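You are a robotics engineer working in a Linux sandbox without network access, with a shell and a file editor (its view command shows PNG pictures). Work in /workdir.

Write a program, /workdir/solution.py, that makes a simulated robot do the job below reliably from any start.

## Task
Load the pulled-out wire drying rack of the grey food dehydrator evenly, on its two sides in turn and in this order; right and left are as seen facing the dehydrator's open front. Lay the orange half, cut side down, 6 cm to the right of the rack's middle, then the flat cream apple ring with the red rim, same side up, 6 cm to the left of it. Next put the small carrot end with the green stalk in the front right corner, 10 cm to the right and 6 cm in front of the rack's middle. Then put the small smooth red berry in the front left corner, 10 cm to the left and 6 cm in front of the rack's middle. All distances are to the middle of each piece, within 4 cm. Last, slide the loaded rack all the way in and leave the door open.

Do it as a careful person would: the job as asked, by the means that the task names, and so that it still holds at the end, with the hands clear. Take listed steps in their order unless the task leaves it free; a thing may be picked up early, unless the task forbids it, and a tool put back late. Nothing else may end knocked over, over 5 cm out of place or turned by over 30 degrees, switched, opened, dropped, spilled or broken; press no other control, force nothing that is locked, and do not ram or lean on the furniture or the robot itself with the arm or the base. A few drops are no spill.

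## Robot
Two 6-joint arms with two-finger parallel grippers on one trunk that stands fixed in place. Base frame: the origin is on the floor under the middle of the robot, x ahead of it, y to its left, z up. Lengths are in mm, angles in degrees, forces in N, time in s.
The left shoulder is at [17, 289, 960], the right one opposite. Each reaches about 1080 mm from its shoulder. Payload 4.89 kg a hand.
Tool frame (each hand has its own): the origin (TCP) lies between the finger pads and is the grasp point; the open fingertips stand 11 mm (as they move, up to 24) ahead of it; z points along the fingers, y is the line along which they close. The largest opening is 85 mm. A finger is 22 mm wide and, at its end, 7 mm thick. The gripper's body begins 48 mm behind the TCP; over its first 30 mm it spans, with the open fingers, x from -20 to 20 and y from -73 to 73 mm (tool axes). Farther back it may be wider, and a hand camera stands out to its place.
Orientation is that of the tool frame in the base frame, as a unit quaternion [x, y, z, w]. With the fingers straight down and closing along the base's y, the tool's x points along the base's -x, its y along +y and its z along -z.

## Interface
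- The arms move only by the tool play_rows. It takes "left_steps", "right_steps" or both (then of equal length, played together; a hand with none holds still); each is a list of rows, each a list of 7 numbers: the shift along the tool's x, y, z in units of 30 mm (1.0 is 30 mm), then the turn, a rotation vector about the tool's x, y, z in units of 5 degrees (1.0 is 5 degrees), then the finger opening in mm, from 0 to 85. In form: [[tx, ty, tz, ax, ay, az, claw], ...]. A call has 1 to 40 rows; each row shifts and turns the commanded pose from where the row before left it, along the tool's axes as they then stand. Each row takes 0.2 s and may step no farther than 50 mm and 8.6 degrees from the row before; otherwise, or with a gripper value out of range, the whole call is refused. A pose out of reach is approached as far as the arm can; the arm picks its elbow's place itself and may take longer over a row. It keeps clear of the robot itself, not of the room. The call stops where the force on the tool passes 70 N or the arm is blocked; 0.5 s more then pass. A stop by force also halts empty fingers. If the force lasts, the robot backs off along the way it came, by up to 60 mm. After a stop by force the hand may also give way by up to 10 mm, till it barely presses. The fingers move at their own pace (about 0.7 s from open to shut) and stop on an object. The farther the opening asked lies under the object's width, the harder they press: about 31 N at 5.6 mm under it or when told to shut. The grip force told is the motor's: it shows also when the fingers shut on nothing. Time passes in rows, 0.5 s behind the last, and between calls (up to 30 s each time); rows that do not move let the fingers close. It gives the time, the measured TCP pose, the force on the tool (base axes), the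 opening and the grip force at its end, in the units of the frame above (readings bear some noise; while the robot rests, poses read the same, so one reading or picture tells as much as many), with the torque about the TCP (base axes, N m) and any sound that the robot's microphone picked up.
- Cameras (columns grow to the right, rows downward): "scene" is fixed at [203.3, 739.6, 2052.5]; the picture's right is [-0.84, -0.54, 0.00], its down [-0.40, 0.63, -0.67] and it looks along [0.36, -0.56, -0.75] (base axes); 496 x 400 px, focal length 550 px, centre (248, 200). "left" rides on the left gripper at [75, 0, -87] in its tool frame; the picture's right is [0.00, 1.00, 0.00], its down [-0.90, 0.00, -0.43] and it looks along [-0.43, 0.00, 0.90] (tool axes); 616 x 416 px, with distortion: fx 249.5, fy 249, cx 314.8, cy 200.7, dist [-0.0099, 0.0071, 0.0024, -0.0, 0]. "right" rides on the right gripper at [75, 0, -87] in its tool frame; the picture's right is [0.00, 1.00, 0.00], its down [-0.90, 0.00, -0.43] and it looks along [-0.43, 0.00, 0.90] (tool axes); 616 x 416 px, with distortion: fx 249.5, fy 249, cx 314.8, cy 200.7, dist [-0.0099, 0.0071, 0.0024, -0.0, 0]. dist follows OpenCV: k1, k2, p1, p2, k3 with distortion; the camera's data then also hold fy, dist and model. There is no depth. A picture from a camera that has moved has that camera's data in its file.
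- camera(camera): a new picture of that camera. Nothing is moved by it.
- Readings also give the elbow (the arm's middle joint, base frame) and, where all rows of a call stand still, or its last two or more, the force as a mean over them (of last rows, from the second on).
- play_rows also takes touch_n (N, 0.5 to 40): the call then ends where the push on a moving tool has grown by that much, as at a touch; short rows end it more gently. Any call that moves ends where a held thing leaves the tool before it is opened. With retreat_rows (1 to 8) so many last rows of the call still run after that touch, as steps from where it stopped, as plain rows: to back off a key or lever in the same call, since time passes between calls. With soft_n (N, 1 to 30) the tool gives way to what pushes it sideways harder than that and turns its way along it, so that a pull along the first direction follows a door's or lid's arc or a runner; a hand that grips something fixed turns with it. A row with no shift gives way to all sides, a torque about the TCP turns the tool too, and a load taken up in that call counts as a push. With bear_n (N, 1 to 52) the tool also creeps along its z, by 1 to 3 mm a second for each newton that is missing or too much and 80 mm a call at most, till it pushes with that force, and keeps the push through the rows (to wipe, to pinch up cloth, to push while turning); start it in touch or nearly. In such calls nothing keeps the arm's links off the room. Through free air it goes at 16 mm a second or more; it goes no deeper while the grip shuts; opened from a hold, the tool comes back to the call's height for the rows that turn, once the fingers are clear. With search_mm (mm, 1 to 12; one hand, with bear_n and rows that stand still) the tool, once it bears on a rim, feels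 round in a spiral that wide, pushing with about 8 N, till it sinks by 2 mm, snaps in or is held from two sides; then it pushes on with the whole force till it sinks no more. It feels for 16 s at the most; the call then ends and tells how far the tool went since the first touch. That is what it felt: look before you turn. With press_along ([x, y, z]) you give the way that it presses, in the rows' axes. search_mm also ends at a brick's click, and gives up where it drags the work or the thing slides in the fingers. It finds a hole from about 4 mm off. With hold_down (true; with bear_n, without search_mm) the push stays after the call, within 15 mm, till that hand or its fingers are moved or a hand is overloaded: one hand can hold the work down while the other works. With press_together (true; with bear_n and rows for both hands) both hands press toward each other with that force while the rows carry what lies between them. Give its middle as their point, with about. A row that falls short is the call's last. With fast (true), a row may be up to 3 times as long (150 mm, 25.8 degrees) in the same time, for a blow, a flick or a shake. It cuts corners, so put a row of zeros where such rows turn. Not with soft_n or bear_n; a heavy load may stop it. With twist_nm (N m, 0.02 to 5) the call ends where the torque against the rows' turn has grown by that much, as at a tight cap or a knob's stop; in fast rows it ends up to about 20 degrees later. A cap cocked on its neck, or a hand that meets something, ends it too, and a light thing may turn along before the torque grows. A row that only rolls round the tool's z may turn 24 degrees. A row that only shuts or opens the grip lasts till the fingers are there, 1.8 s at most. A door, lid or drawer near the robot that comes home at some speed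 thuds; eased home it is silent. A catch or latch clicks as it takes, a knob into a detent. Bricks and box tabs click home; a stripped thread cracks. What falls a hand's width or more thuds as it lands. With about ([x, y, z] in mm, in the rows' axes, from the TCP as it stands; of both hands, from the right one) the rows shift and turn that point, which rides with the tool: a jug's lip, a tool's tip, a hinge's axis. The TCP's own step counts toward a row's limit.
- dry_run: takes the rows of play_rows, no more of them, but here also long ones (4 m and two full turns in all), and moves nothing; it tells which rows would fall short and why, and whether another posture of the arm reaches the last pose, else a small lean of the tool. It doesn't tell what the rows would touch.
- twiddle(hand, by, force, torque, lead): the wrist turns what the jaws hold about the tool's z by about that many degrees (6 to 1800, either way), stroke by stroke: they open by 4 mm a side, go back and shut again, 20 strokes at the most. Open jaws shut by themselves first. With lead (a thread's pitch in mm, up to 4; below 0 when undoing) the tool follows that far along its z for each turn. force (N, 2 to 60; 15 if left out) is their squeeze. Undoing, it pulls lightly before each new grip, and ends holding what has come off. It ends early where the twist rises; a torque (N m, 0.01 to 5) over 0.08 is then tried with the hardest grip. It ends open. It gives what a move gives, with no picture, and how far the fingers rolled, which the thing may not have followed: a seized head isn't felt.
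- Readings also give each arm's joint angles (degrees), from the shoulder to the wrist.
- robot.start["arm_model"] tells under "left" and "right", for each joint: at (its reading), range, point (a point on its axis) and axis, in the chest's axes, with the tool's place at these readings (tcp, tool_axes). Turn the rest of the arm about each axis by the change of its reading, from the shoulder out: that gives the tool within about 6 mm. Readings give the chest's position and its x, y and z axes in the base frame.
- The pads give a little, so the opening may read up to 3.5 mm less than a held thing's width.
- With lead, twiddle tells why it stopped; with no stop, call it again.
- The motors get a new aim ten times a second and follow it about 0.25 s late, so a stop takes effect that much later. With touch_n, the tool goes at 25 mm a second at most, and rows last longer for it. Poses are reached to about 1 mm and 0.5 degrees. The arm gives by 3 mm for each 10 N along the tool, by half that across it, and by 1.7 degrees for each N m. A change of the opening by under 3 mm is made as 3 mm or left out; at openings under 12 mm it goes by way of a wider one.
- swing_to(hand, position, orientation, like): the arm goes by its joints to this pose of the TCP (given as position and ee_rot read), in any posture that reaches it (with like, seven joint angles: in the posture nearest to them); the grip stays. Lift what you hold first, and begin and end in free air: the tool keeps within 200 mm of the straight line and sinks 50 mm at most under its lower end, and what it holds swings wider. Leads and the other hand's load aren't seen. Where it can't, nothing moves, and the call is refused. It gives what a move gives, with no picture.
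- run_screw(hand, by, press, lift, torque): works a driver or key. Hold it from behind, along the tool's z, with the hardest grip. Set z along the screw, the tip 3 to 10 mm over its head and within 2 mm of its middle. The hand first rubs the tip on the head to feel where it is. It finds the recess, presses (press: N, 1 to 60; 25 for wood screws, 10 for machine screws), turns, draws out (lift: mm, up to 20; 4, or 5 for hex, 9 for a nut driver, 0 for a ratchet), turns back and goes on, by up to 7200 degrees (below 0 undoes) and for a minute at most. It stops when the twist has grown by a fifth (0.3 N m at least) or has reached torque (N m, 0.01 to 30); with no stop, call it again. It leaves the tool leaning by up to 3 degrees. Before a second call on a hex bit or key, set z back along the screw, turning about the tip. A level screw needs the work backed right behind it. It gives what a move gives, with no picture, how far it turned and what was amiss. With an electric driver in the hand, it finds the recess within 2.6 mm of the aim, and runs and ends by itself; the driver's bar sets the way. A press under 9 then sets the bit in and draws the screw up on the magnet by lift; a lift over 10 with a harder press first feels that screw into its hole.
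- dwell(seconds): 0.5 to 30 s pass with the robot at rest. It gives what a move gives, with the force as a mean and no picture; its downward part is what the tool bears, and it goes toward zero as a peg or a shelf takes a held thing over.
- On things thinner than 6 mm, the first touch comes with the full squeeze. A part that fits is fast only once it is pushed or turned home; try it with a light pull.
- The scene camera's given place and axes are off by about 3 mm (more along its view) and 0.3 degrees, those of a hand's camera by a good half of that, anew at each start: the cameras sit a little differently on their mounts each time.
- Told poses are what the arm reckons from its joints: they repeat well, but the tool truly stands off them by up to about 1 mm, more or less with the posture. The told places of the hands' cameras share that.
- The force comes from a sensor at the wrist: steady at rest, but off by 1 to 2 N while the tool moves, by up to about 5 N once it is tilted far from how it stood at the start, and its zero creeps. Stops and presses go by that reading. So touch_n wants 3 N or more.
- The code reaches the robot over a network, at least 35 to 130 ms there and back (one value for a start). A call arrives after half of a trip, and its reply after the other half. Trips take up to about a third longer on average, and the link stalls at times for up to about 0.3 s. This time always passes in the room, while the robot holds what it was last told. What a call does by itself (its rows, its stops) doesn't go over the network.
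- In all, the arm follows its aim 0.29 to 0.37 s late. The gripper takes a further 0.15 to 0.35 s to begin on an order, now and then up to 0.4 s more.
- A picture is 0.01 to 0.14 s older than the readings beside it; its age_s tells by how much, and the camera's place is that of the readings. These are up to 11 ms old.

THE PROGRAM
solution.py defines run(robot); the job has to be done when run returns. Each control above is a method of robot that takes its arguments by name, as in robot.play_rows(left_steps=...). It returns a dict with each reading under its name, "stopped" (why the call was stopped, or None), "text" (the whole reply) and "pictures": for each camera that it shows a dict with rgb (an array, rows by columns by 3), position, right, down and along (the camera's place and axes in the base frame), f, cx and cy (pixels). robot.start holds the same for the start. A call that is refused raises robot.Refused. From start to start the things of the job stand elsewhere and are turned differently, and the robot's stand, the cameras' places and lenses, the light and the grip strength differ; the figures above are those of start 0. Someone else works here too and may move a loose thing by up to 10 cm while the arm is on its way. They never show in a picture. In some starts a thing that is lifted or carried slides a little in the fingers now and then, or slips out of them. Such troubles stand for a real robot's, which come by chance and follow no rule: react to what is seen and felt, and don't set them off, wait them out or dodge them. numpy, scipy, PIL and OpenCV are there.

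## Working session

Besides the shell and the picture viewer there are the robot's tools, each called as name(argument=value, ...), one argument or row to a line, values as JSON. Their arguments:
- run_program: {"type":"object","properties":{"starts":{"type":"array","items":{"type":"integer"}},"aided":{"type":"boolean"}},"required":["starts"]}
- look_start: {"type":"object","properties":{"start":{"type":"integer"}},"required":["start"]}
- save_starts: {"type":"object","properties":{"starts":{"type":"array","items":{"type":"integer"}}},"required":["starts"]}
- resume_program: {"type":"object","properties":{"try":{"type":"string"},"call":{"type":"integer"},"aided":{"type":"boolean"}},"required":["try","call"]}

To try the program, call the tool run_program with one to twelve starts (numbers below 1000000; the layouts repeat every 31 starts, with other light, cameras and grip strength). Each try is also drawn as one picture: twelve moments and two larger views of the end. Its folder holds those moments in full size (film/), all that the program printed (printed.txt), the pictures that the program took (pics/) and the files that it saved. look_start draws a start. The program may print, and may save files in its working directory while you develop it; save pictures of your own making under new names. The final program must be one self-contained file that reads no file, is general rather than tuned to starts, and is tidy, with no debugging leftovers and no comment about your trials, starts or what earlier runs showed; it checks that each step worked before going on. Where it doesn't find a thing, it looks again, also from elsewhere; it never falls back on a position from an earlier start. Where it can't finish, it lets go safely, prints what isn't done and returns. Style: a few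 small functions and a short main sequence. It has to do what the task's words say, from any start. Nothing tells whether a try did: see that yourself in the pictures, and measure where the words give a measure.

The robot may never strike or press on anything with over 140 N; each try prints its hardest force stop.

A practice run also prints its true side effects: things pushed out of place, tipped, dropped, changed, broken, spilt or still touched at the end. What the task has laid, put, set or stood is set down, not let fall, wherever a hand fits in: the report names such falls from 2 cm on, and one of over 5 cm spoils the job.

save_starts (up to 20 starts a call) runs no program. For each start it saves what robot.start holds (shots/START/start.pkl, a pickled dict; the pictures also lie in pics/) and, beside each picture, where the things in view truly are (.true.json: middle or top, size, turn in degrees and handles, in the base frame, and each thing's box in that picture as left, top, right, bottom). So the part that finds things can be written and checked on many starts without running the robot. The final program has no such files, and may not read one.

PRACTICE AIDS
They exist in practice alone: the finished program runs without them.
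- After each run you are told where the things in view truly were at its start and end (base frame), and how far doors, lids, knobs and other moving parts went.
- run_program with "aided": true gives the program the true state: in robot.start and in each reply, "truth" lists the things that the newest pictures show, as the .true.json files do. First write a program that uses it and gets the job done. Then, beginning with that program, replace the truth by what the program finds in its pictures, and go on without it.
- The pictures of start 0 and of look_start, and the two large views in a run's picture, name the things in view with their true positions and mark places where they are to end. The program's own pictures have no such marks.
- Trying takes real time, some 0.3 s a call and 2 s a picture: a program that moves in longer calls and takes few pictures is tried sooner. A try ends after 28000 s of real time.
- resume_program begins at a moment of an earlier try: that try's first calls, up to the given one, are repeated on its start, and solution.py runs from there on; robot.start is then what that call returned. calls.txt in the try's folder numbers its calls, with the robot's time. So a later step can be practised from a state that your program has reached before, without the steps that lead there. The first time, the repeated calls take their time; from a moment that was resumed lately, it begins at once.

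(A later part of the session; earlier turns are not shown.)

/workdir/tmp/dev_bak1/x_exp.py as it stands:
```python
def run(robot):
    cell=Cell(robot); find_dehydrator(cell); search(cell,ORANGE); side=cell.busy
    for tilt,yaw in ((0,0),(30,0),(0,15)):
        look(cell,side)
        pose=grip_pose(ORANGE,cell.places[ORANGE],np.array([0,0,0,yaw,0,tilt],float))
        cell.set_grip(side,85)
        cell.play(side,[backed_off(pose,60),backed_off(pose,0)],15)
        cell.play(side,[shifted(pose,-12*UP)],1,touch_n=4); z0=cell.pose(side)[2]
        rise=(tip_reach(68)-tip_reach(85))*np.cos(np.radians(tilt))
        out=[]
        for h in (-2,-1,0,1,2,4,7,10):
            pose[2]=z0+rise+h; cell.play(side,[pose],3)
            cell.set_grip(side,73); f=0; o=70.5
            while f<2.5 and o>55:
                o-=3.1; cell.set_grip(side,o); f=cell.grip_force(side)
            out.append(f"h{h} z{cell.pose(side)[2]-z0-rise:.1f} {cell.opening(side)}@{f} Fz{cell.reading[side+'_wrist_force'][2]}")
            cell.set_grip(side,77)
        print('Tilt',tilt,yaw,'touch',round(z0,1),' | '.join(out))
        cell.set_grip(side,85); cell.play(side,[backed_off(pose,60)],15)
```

View /workdir/tmp/a.png

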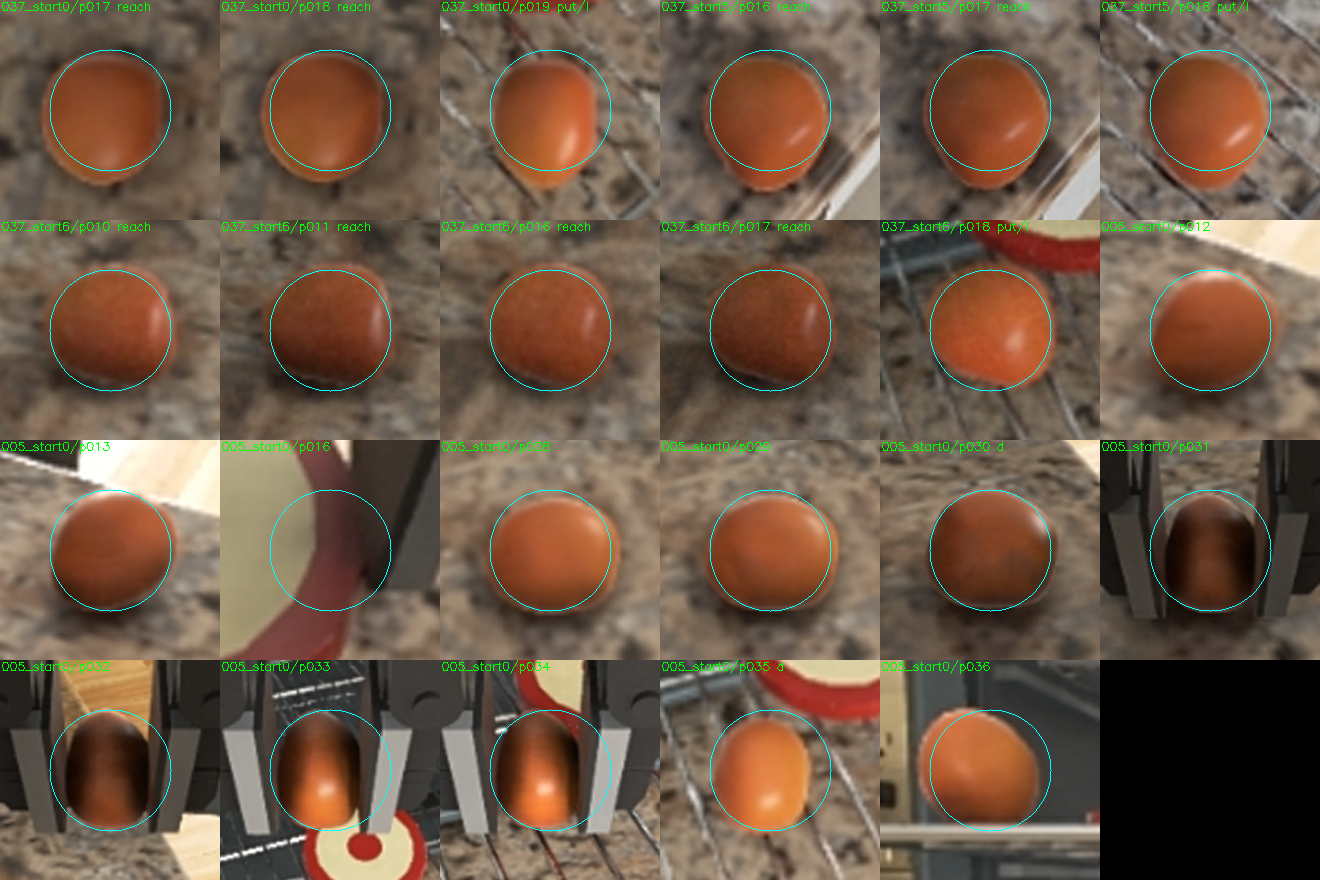

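```bash
cd /workdir/runs; for d in 006_start0 007_start0 008_start0 010_start9 011_start9 012_start5 013_start5; do echo "=== $d"; tail -c 1500 $d/printed.txt | cut -c1-200 | tail -22; done
```

```text
=== 006_start0
73 73.1 0.1 | 73.1 0.0 [0.3, 0.5, 0.3] 52.0
72 72.5 0.2 | 72.5 0.1 [0.5, 0.2, 0.3] 56.4
71 71.1 0.1 | 71.1 0.1 [0.3, 0.3, 0.6] 60.9
70 70.3 0.0 | 70.3 0.1 [0.6, 0.7, 0.7] 65.3
69 69.2 0.6 | 69.2 0.2 [0.6, 0.0, 0.8] 69.6
68 68.3 0.0 | 68.3 0.4 [0.6, -0.5, 0.9] 74.0
67 68.0 1.1 | 68.0 1.6 [0.7, 0.0, 0.0] 78.4
66 66.9 3.0 | 66.9 3.3 [0.2, -0.2, 1.4] 82.8
65 66.9 6.4 | 66.9 5.1 [0.8, -0.2, 2.9] 87.3
64 66.1 7.1 | 66.1 7.8 [0.8, 0.2, 2.3] 92.6
63 65.5 10.5 | 65.5 10.0 [0.1, -0.7, 2.4] 97.7
62 64.7 12.6 | 64.7 12.1 [0.2, -0.6, 3.1] 103.2
61 64.4 14.7 | 64.4 15.0 [0.6, -0.5, 3.7] 108.5
60 64.1 19.8 | 64.1 20.5 [0.0, -0.1, 2.8] 113.1
again 74 74.5 0.1
again 73 73.6 0.0
again 72 72.5 0.0
again 71 71.7 0.1
again 70 70.3 0.0
again 69 69.7 0.1
again 68 68.3 0.2
again 67 68.0 1.3
=== 007_start0
69 69.2 0.0 | 69.2 0.0 [0.3, 0.3, 0.7] 97.4
68 68.3 0.0 | 68.3 0.1 [0.1, 0.4, 0.6] 101.8
67 67.5 0.7 | 67.5 0.3 [0.3, 0.3, 0.8] 106.2
66 67.2 2.2 | 66.9 1.8 [0.1, 0.3, 0.9] 111.1
65 66.1 3.2 | 66.1 3.5 [0.1, 0.3, 2.0] 115.5
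64 65.5 4.2 | 65.2 2.3 [-0.3, 0.4, 0.9] 120.9
63 64.4 4.2 | 64.4 3.5 [0.0, 0.5, 1.4] 125.1
62 64.1 6.4 | 64.1 6.1 [-0.5, 0.5, 3.0] 129.6
61 63.6 9.5 | 63.3 8.3 [0.0, 0.6, 3.4] 135.0
60 62.7 9.5 | 62.7 9.1 [0.3, 0.8, 4.0] 140.4
59 62.7 10.6 | 62.7 11.1 [-0.1, 0.5, 4.2] 145.7
58 61.9 14.3 | 61.9 15.0 [0.1, 0.6, 3.3] 151.2
57 61.6 16.4 | 61.6 16.5 [0.6, -0.1, 2.9] 156.4
56 60.5 15.5 | 60.5 15.1 [-0.1, 0.2, 3.7] 161.6
again 70 70.0 0.1
again 69 69.2 0.0
again 68 68.3 0.1
again 67 67.2 0.1
again 66 66.4 0.1
again 65 65.2 0.0
again 64 64.4 0.2
again 63 65.5 0.0
=== 008_start0
31 31.1 0.1 | 31.1 0.1 [0.2, 0.1, -0.1] 187.0
30 30.5 0.0 | 30.5 0.2 [0.0, 0.1, -0.1] 191.5
29 31.6 0.0 | 28.8 0.0 [0.3, 0.3, 0.0] 196.6
28 28.3 0.8 | 28.3 0.6 [0.1, 0.1, 0.2] 201.0
27 27.2 0.4 | 27.7 0.2 [0.0, 0.5, 0.0] 206.0
26 27.2 1.2 | 26.9 0.2 [-0.1, 0.2, -0.2] 210.9
25 34.7 0.1 | 26.0 2.0 [0.2, 0.3, -0.1] 216.0
24 25.5 3.8 | 25.5 3.4 [0.0, 0.5, 0.1] 220.4
23 25.2 5.3 | 25.2 4.7 [-0.1, 0.2, 0.4] 224.8
22 24.9 9.3 | 24.9 8.7 [0.1, 0.6, 0.3] 230.1
21 24.4 12.4 | 24.4 12.7 [-0.2, 0.3, 2.7] 235.2
20 24.4 15.7 | 24.4 15.7 [0.1, 0.5, -0.4] 240.7
19 24.1 18.4 | 24.1 18.2 [0.2, 0.2, -0.4] 245.9
18 23.2 18.5 | 23.2 19.0 [0.2, 0.8, -0.2] 251.0
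again 32 31.9 0.0
again 31 31.1 0.1
again 30 30.0 0.1
again 29 29.1 0.1
again 28 28.0 0.0
again 27 27.2 0.1
again 26 26.0 0.0
again 25 25.5 0.4
=== 010_start9
  dwell read 29.6 0.1 207.2 
  ask 26.5 1 read 28.1 3.4 208.7 
  dwell read 28.1 3.0 210.8 
  ask 40 3 read 40.6 0.1 212.6 
== 26
  ask 29.2 1 read 29.2 0.1 214.0 
  dwell read 29.2 0.0 216.1 
  ask 26 1 read 28.9 0.0 217.8 
  dwell read 25.7 0.0 219.9 
  ask 40 3 read 39.8 0.1 221.7 
== 25.5
  ask 28.7 1 read 28.9 0.0 223.1 
  dwell read 28.9 0.0 225.2 
  ask 25.5 1 read 25.7 0.1 226.8 
  dwell read 25.7 0.1 228.9 
  ask 40 3 read 39.8 0.0 230.6 
== 25
  ask 28.2 1 read 27.7 0.1 232.1 
  dwell read 27.7 0.1 234.2 
  ask 25 1 read 25.4 0.9 235.8 
  dwell read 25.4 0.6 237.9 
  ask 40 3 read 40.2 0.1 239.6 
=== 011_start9
k 26.7 read 28.1 2.9 | 28.1 3.2   
  ask 29.9 read 30.4 0.1 | 30.4 0.1     ask 26.4 read 28.1 3.6 | 28.1 2.9   
  ask 29.6 read 30.0 0.1 | 30.0 0.2     ask 26.1 read 28.1 4.0 | 28.1 3.3   
  ask 29.3 read 30.0 0.1 | 30.0 0.1     ask 25.8 read 28.5 8.5 | 27.7 4.3 stopped in row 1 (left hand): the held thing left the tool;   
  ask 29.0 read 30.0 0.1 | 30.0 0.0     ask 25.5 read 27.3 6.1 | 27.3 6.3   
  ask 28.7 read 29.2 0.2 | 29.2 0.1     ask 25.2 read 27.7 4.8 | 27.7 4.6   
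  ask 28.4 read 29.6 0.0 | 29.6 0.0     ask 24.9 read 27.3 7.0 | 27.3 6.7   
  ask 28.1 read 29.2 0.0 | 29.2 0.1     ask 24.6 read 27.3 7.0 | 27.3 7.4   
  ask 27.8 read 27.3 7.5 | 27.3 7.0     ask 24.3 read 27.3 6.9 | 27.3 7.1   
  ask 27.5 read 27.3 7.7 | 27.3 7.0     ask 24.0 read 26.9 10.1 | 26.9 10.3   
  ask 27.2 read 26.9 10.5 | 26.9 10.6     ask 23.7 read 26.9 10.1 | 26.9 10.3   
  ask 26.9 read 26.9 10.5 | 26.9 10.7     ask 23.4 read 26.9 11.3 | 26.9 11.4   
  ask 26.6 read 26.9 11.7 | 26.9 11.4     ask 23.1 read 26.9 11.6 | 26.9 11.6   
  ask 26.3 read 26.9 11.7 | 26.9 11.2     ask 22.8 read 26.5 14.8 | 26.5 14.4   
  ask 26.0 read 26.9 11.8 | 26.1 0.2     ask 22.5 read 24.6 6.2 | 24.6 6.2   
  ask 25.7 read 26.5 0.0 | 26.5 0.1     ask 22.2 read 24.6 4.8 | 24.6 4.6   
  ask 25.4 read 26.5 0.2 | 26.5 0.1     ask 21.9 read 24.6 7.1 | 24.6 6.7   
  ask 25.1 read 26.5 0.1 | 26.5 0.1     ask 21.6 read 24.6 7.6 | 24.6 8.0   
  ask 24.8 read 24.6 7.5 | 24.6 7.3     ask 21.3 read 24.6 6.8 | 24.6 7.0   
=== 012_start5
.3   
  ask 31.5 1.6s read 31.6 0.0 | 31.6 0.1     ask 28.0 1.6s read 28.8 1.3 | 28.8 1.1   
  ask 31.5 1.6s read 31.6 0.1 | 31.6 0.1     ask 28.0 1.6s read 28.4 1.6 | 28.4 1.3   
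  ask 31.5 1.6s read 31.2 0.1 | 31.2 0.0     ask 28.0 1.6s read 28.8 0.7 | 28.8 1.5   
4 rows
  ask 31.5 1.6s read 31.6 0.0 | 31.6 0.1     ask 28.0 1.6s read 28.4 1.9 | 28.4 1.9   
  ask 31.5 1.6s read 31.2 0.0 | 31.2 0.1     ask 28.0 1.6s read 28.8 1.7 | 28.8 1.5   
  ask 31.5 1.5s read 31.6 0.1 | 31.6 0.0     ask 28.0 1.6s read 28.8 0.6 | 28.8 1.0   
  ask 31.5 1.5s read 31.6 0.0 | 31.6 0.1     ask 28.0 1.6s read 28.4 1.7 | 28.4 2.0   
  ask 31.5 1.5s read 31.2 0.0 | 31.2 0.1     ask 28.0 1.6s read 28.8 1.0 | 28.8 0.8   
  ask 31.5 1.5s read 31.6 0.1 | 31.6 0.0     ask 28.0 1.5s read 28.4 2.3 | 28.4 1.5   
  ask 31.5 1.6s read 31.2 0.0 | 31.2 0.1     ask 28.0 1.5s read 28.8 1.1 | 28.8 1.0   
  ask 31.5 1.5s read 31.6 0.0 | 31.6 0.1     ask 28.0 1.6s read 28.8 0.8 | 28.8 0.7   
from 56
  ask 56.0 1.6s read 55.6 0.1 | 55.6 0.0     ask 28.0 1.3s read 28.4 1.5 | 28.4 1.8   
  ask 56.0 1.6s read 56.4 0.0 | 56.4 0.1     ask 28.0 1.5s read 28.8 1.5 | 28.8 1.1   
  ask 56.0 1.6s read 56.4 0.1 | 56.4 0.0     ask 28.0 1.3s read 28.4 2.1 | 28.4 2.2   
  ask 56.0 1.6s read 56.0 0.1 | 56.0 0.0     ask 28.0 1.5s read 28.8 1.4 | 28.8 1.2   
  ask 56.0 1.6s read 56.4 0.0 | 56.4 0.1     ask 28.0 1.5s read 28.8 1.1 | 28.8 1.3   
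  ask 56.0 1.6s read 55.6 0.1 | 55.6 0.0     ask 28.0 1.5s read 28.4 1.8 | 28.4 1.6   
=== 013_start5
ead 29.6 0.1 | 29.6 0.2     ask 27.0 1.6s read 28.0 3.9 | 28.0 3.8   
  ask 40.0 1.3s read 40.4 0.1 | 40.4 0.1     ask 30.0 2.0s read 29.6 0.1 | 29.6 0.2     ask 27.0 1.5s read 28.0 3.8 | 28.0 3.3   
  ask 40.0 1.4s read 40.4 0.0 | 40.4 0.1     ask 30.0 1.9s read 29.6 0.1 | 29.6 0.0     ask 27.0 1.6s read 28.0 3.5 | 28.0 3.7   
  ask 40.0 1.3s read 40.4 0.2 | 40.4 0.0     ask 30.0 2.0s read 29.6 0.2 | 29.6 0.2     ask 27.0 1.5s read 28.0 3.0 | 28.0 3.7   
  ask 40.0 1.4s read 40.4 0.0 | 40.4 0.1     ask 30.0 1.9s read 30.4 0.1 | 30.4 0.1     ask 27.0 1.6s read 28.0 5.0 | 28.0 4.9   
  ask 40.0 1.3s read 40.0 0.0 | 40.0 0.0     ask 30.0 2.0s read 30.0 0.0 | 30.0 0.2     ask 27.0 1.5s read 28.4 2.5 | 28.4 2.3   
  ask 40.0 1.4s read 40.0 0.1 | 40.0 0.2     ask 30.0 1.8s read 30.0 0.1 | 30.0 0.0     ask 27.0 1.5s read 28.0 3.3 | 28.0 2.9   
  ask 40.0 1.1s read 39.6 0.0 | 39.6 0.2     ask 30.0 2.0s read 29.6 0.0 | 29.6 0.1     ask 27.0 1.6s read 28.0 3.4 | 28.0 3.1   
  ask 40.0 1.4s read 39.6 0.0 | 39.6 0.2     ask 30.0 2.0s read 29.6 0.0 | 29.6 0.0     ask 27.0 1.5s read 28.0 3.2 | 28.0 2.9   
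  ask 40.0 1.6s read 40.8 0.1 | 40.8 0.1     ask 30.0 1.9s read 29.6 0.1 | 29.6 0.0     ask 27.0 1.6s read 28.0 3.2 | 28.0 3.9   
  ask 40.0 1.5s read 40.8 0.0 | 40.8 0.1     ask 30.0 2.0s read 29.6 0.1 | 29.6 0.1     ask 27.0 1.6s read 28.0 3.7 | 28.0 3.3   
  ask 40.0 1.3s read 40.4 0.1 | 40.4 0.0     ask 30.0 1.9s read 29.6 0.1 | 29.6 0.0     ask 27.0 1.6s read 28.0 3.3 | 28.0 3.5   
```

```bash
cd /workdir/runs; for d in 014_start5 015_start5 016_start1 017_start5 018_start1 028_start21 029_start21 030_start21 031_start21 032_start3; do echo "=== $d"; cat $d/log.txt $d/printed.txt 2>/dev/null | grep -v "picture\|true" | sed 's/\[[^]]*\]//g' | cut -c1-130 | tail -14; done; cat ../dev/x_exp.py ../dev/squash.py
```

```text
=== 014_start5
right_elbow: 
left joints allow a turn about the tool's z of: 
chest position: 
chest axes: , , ]
stopped in row 4 (left hand): the held thing left the tool; the commanded pose is now the measured one
195.3 26.8 0.1
196.4 26.8 0.1
197.5 26.8 0.1
  ask 40.0 8.6s read 40.0 0.0 | 40.0 0.1     ask 30.0 2.0s read 30.0 0.0 | 30.0 0.0     ask 27.0 1.5s read 26.8 0.1 | 26.8 0.0   
  ask 40.0 1.4s read 40.0 0.0 | 40.0 0.2     ask 30.0 1.9s read 30.0 0.1 | 30.0 0.0     ask 27.0 1.6s read 26.8 0.1 | 26.8 0.1   
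  ask 40.0 1.3s read 40.0 0.1 | 40.0 0.1     ask 30.0 2.0s read 30.0 0.0 | 30.0 0.1     ask 27.0 1.5s read 26.8 0.1 | 26.8 0.1   
  ask 40.0 1.4s read 40.0 0.1 | 40.0 0.0     ask 30.0 1.7s read 30.0 0.1 | 30.0 0.0     ask 27.0 1.6s read 26.8 0.1 | 26.8 0.1   
  ask 40.0 1.3s read 40.0 0.0 | 40.0 0.0     ask 30.0 2.0s read 30.0 0.1 | 30.0 0.1     ask 27.0 1.6s read 26.8 0.0 | 26.8 0.1   
  ask 40.0 1.3s read 40.0 0.1 | 40.0 0.2     ask 30.0 2.0s read 30.0 0.0 | 30.0 0.1     ask 27.0 1.5s read 26.8 0.0 | 26.8 0.0   
=== 015_start5
  ask 56.0 1.5s read 56.8 0.1    ask 30.0 2.2s read 29.6 0.1    ask 27.0 1.6s read 28.0 3.3  
  ask 56.0 1.5s read 56.4 0.0    ask 30.0 2.0s read 29.6 0.1    ask 27.0 1.5s read 28.0 2.9  
  ask 56.0 1.4s read 56.4 0.0    ask 30.0 1.9s read 30.4 0.0    ask 27.0 1.6s read 27.6 4.8  
  ask 56.0 1.5s read 56.0 0.0    ask 30.0 2.2s read 30.0 0.1    ask 27.0 1.6s read 28.4 2.6  
  ask 56.0 1.3s read 56.0 0.1    ask 30.0 2.2s read 30.0 0.2    ask 27.0 1.5s read 28.0 2.9  
  ask 56.0 1.6s read 55.6 0.0    ask 30.0 2.2s read 29.6 0.0    ask 27.0 1.5s read 28.0 3.5  
  ask 56.0 1.4s read 56.8 0.0    ask 30.0 1.9s read 29.6 0.0    ask 27.0 1.6s read 28.0 3.8  
  ask 56.0 1.3s read 56.8 0.0    ask 30.0 2.2s read 29.6 0.0    ask 27.0 1.6s read 28.0 3.5  
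  ask 56.0 1.3s read 56.4 0.0    ask 30.0 2.2s read 30.4 0.1    ask 27.0 2.1s read 27.2 0.0 stopped in row 4 (left hand): the held
  ask 56.0 3.2s read 56.4 0.0    ask 26.6 2.1s read 26.4 0.1    ask 23.6 1.6s read 24.4 3.3  
  ask 56.0 1.3s read 56.0 0.1    ask 26.6 2.2s read 27.2 0.0    ask 23.6 2.0s read 26.8 0.1 stopped in row 4 (left hand): the held
  ask 56.0 3.1s read 56.8 0.0    ask 23.2 2.6s read 23.6 0.0    ask 20.2 1.5s read 21.6 6.0  
  ask 56.0 1.6s read 56.0 0.0    ask 23.2 2.1s read 23.2 0.0    ask 20.2 1.6s read 22.0 5.1  
  ask 56.0 1.5s read 56.4 0.1    ask 23.2 2.4s read 23.2 0.0    ask 20.2 1.6s read 22.0 5.8  
=== 016_start1
    shaken  0 61.1 0.1 stopped in row 6 (right hand): the held thing left the tool; the commanded pose is now the measured one
s 0 ask 57 F 20.1 open 64.0 lifted  0 64.0 None
    shaken  1 62.8 15.8 None
    shaken  0 57.1 0.0 stopped in row 7 (right hand): the held thing left the tool; the commanded pose is now the measured one
s 6 ask 64 F 7.1 open 67.2 lifted  1 66.8 None
    shaken  0 64.5 0.0 stopped in row 12 (right hand): the held thing left the tool; the commanded pose is now the measured one
s 6 ask 61 F 13.5 open 65.9 lifted  1 65.5 None
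    shaken  0 60.9 0.2 stopped in row 13 (right hand): the held thing left the tool; the commanded pose is now the measured one
s 6 ask 57 F 23.8 open 64.9 lifted  1 64.9 None
    shaken  0 64.9 20.8 None
    shaken  0 64.9 20.7 None
s 0 ask 0 F 29.4 open 60.5 lifted  0 60.1 None
    shaken  0 60.1 27.0 None
    shaken  0 0.0 27.4 stopped in row 15 (right hand): the held thing left the tool; the commanded pose is now the measured one
=== 017_start5
    shaken  0 64.8 20.0 
    shaken  0 64.8 19.4 
tilt 40 s 9 gap 0 ask 59 touch dev -0.5 F 20.2 open 65.2 fz 5.3 dz 1.6 lifted 20.0 64.8 None
    shaken  0 64.8 19.8 
    shaken  0 64.8 20.0 
tilt 40 s 12 gap 0 ask 59 touch dev -0.7 F 20.5 open 64.8 fz 4.9 dz 2.0 lifted 20.2 64.8 None
    shaken  0 64.8 19.9 
    shaken  0 64.8 20.3 
tilt 25 s 13 gap 0 ask 59 touch dev -0.8 F 19.8 open 64.8 fz 5.2 dz 2.4 lifted 19.8 64.8 None
    shaken  0 64.8 20.0 
    shaken  0 64.8 20.0 
tilt 25 s 9 gap 2 ask 59 touch dev -0.5 F 20.6 open 64.4 fz 3.4 dz 0.6 lifted 20.2 64.4 None
    shaken  0 64.4 20.0 
    shaken  0 64.4 20.0 
=== 018_start1
still 217.5  0 27.5 5.7 
still 226.1  0 27.5 5.7 
still 234.7  0 27.5 5.1 
still 243.3  0 27.5 5.6 
moved 246.8  0 27.5 5.7 
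moved 250.4  0 27.5 6.0 
moved 253.9  0 27.5 6.1 
moved 257.4  0 27.5 5.8 
moved 261.0  0 27.5 6.5 
moved 264.6  0 27.3 6.3 
moved 268.1  0 27.3 5.3 
moved 271.6  0 27.3 5.5 
moved 275.1  0 27.3 6.2 
moved 278.6  0 27.3 5.7 
=== 028_start21
119.0  59.9 9.0
=== 029_start21
128.8  59.9 8.9
=== 030_start21
[-8.64084487e+01  3.82686190e+02  9.33900000e+02 -1.96798598e+01
 -4.78963077e-02  5.51620885e+01]
[-5.50129076e+01  7.42462120e+01  1.17500000e+03 -2.10507392e-01
  9.41679477e-02  5.50903498e+01] 8.4
ow: 
left joints allow a turn about the tool's z of: 
chest position: 
chest axes: , , ]
heard: thud
=== 031_start21
64.3 115.1 64.8 1.8   None
64.3 116.1 64.8 1.6   None
shot 3 64.3 , 36.0, 0, )]
61.2 118.5 60.8 3.9   stopped in row 1 (left hand): the held thing left the tool; the commanded pose is now the measured one
61.2 119.5 60.8 3.6   None
61.2 120.4 60.8 4.3   None
61.2 121.4 60.8 4.0   None
shot 4 61.2 , 36.0, 0, )]
58.1 123.3 60.8 8.4   stopped in row 1 (left hand): the held thing left the tool; the commanded pose is now the measured one
58.1 124.2 59.9 6.3   None
58.1 125.2 59.9 5.8   None
58.1 126.2 59.9 6.5   None
shot 5 58.1 , 36.0, 0, )]
shot 6 open , 36.0, 0, )]
=== 032_start3
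 120.7 cpu   5 set_ _run/take l  F  grip 61.2 63.5 8.3 
 121.8 cpu   5 grip _run/take l  F  grip 61.2 63.5 8.3 
Grip 61.2 63.5 8.3
 124.0 cpu   5 set_ run/_run l  F  grip 85.0 84.9 0.1 
 126.7 cpu   5 play _run/move l  F  grip 85.0 84.9 0.1 
 129.3 cpu   5 play _run/travel l  F  grip 85.0 84.9 0.1 
Tilt 25 0.18923124137018144
Grip 64.3 66.0 4.6
Tilt 35 0.270766910177362
Grip 64.3 66.0 4.4
Tilt 45 0.56143077752394
Grip 61.2 64.5 8.9
Tilt 55 1.1525144833051806
Grip 61.2 63.5 8.3

def _run(robot):
    global plan_grip
    cell = Cell(robot)
    r=[t for t in cell.robot.start['truth'] if t['name']=='dehydrator middle rack'][0]
    cell.site=np.array([*r['top'][:2],r['yaw']+90]); _true['site']=cell.site.copy()
    search(cell,RING)
    for tilt in (25,35,45,55):
        def plan_grip(cell,piece):
            place=cell.places[piece]; side='left'
            poses = cell.unwound(side, grip_pose(piece, place, angle_grid([tilt], range(-30, 31, 5))))
            c=grip_costs(cell,side,piece,poses,place[2])+abs(poses[...,3]+10)/100
            print('Tilt',tilt,c.min()); return side,poses[0,c.argmin()]
        try: take(cell,RING)
        except Trouble as e: print('Trouble',e); break
        print('Grip',cell.grip['left'],cell.opening('left'),cell.reading['left_gripper_force'])
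        p=cell.pose('left'); cell.set_grip('left',85); cell.load=[]
        move(cell,[backed_off(p,0),backed_off(p,HOVER)],12)
        travel(cell,'left',backed_off(grip_pose(RING,cell.traces[RING],np.array([0,0,0,-10,0,15.])),HOVER))
        (lambda: 0)(); put2(cell)
def put2(cell): look(cell,'left')
import pickle,sys,glob,os,numpy as np,cv2
from common import proj
def cream(q):
    t=[t for t in q['truth'] or [] if t['name']=='apple ring']
    if not t: return
    t=t[0]; c=np.array(t['centre']); s=.25
    if np.linalg.norm(c-q['pic']['position'])>300: return
    U,V=np.meshgrid(np.arange(-45,45,s),np.arange(-45,45,s))
    m=np.nan_to_num(proj(q['pic'],np.stack([c[0]+U,c[1]+V,U*0+c[2]+3],-1)),nan=-1).astype(np.float32)
    im=cv2.remap(q['pic']['rgb'],m[...,0],m[...,1],cv2.INTER_CUBIC).astype(np.float32); g=im[...,1]; r=np.hypot(U,V)
    hi=np.median(g[(r>14)&(r<20)]); lo=np.percentile(g[(r>27)&(r<33)],25)
    n,l=cv2.connectedComponents((g>(hi+lo)/2).astype(np.uint8)); k=np.bincount(l[(r>14)&(r<20)]).argmax()
    cs=max(cv2.findContours((l==k).astype(np.uint8),0,1)[0],key=len); e=cv2.fitEllipse(cs)
    return '%.1fx%.1f'%(e[1][1]*s,e[1][0]*s)
for d in sys.argv[1:]:
    out=[]
    for f in sorted(glob.glob(d+'/p*.pkl')):
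        q=pickle.load(open(f,'rb'))
        if q['tag'].startswith(('look/reach','look/put')):
            a=cream(q)
            if a: out.append(q['tag'][5]+f[-6:-4]+':'+a)
    print(os.path.basename(d),*out[:14])
```

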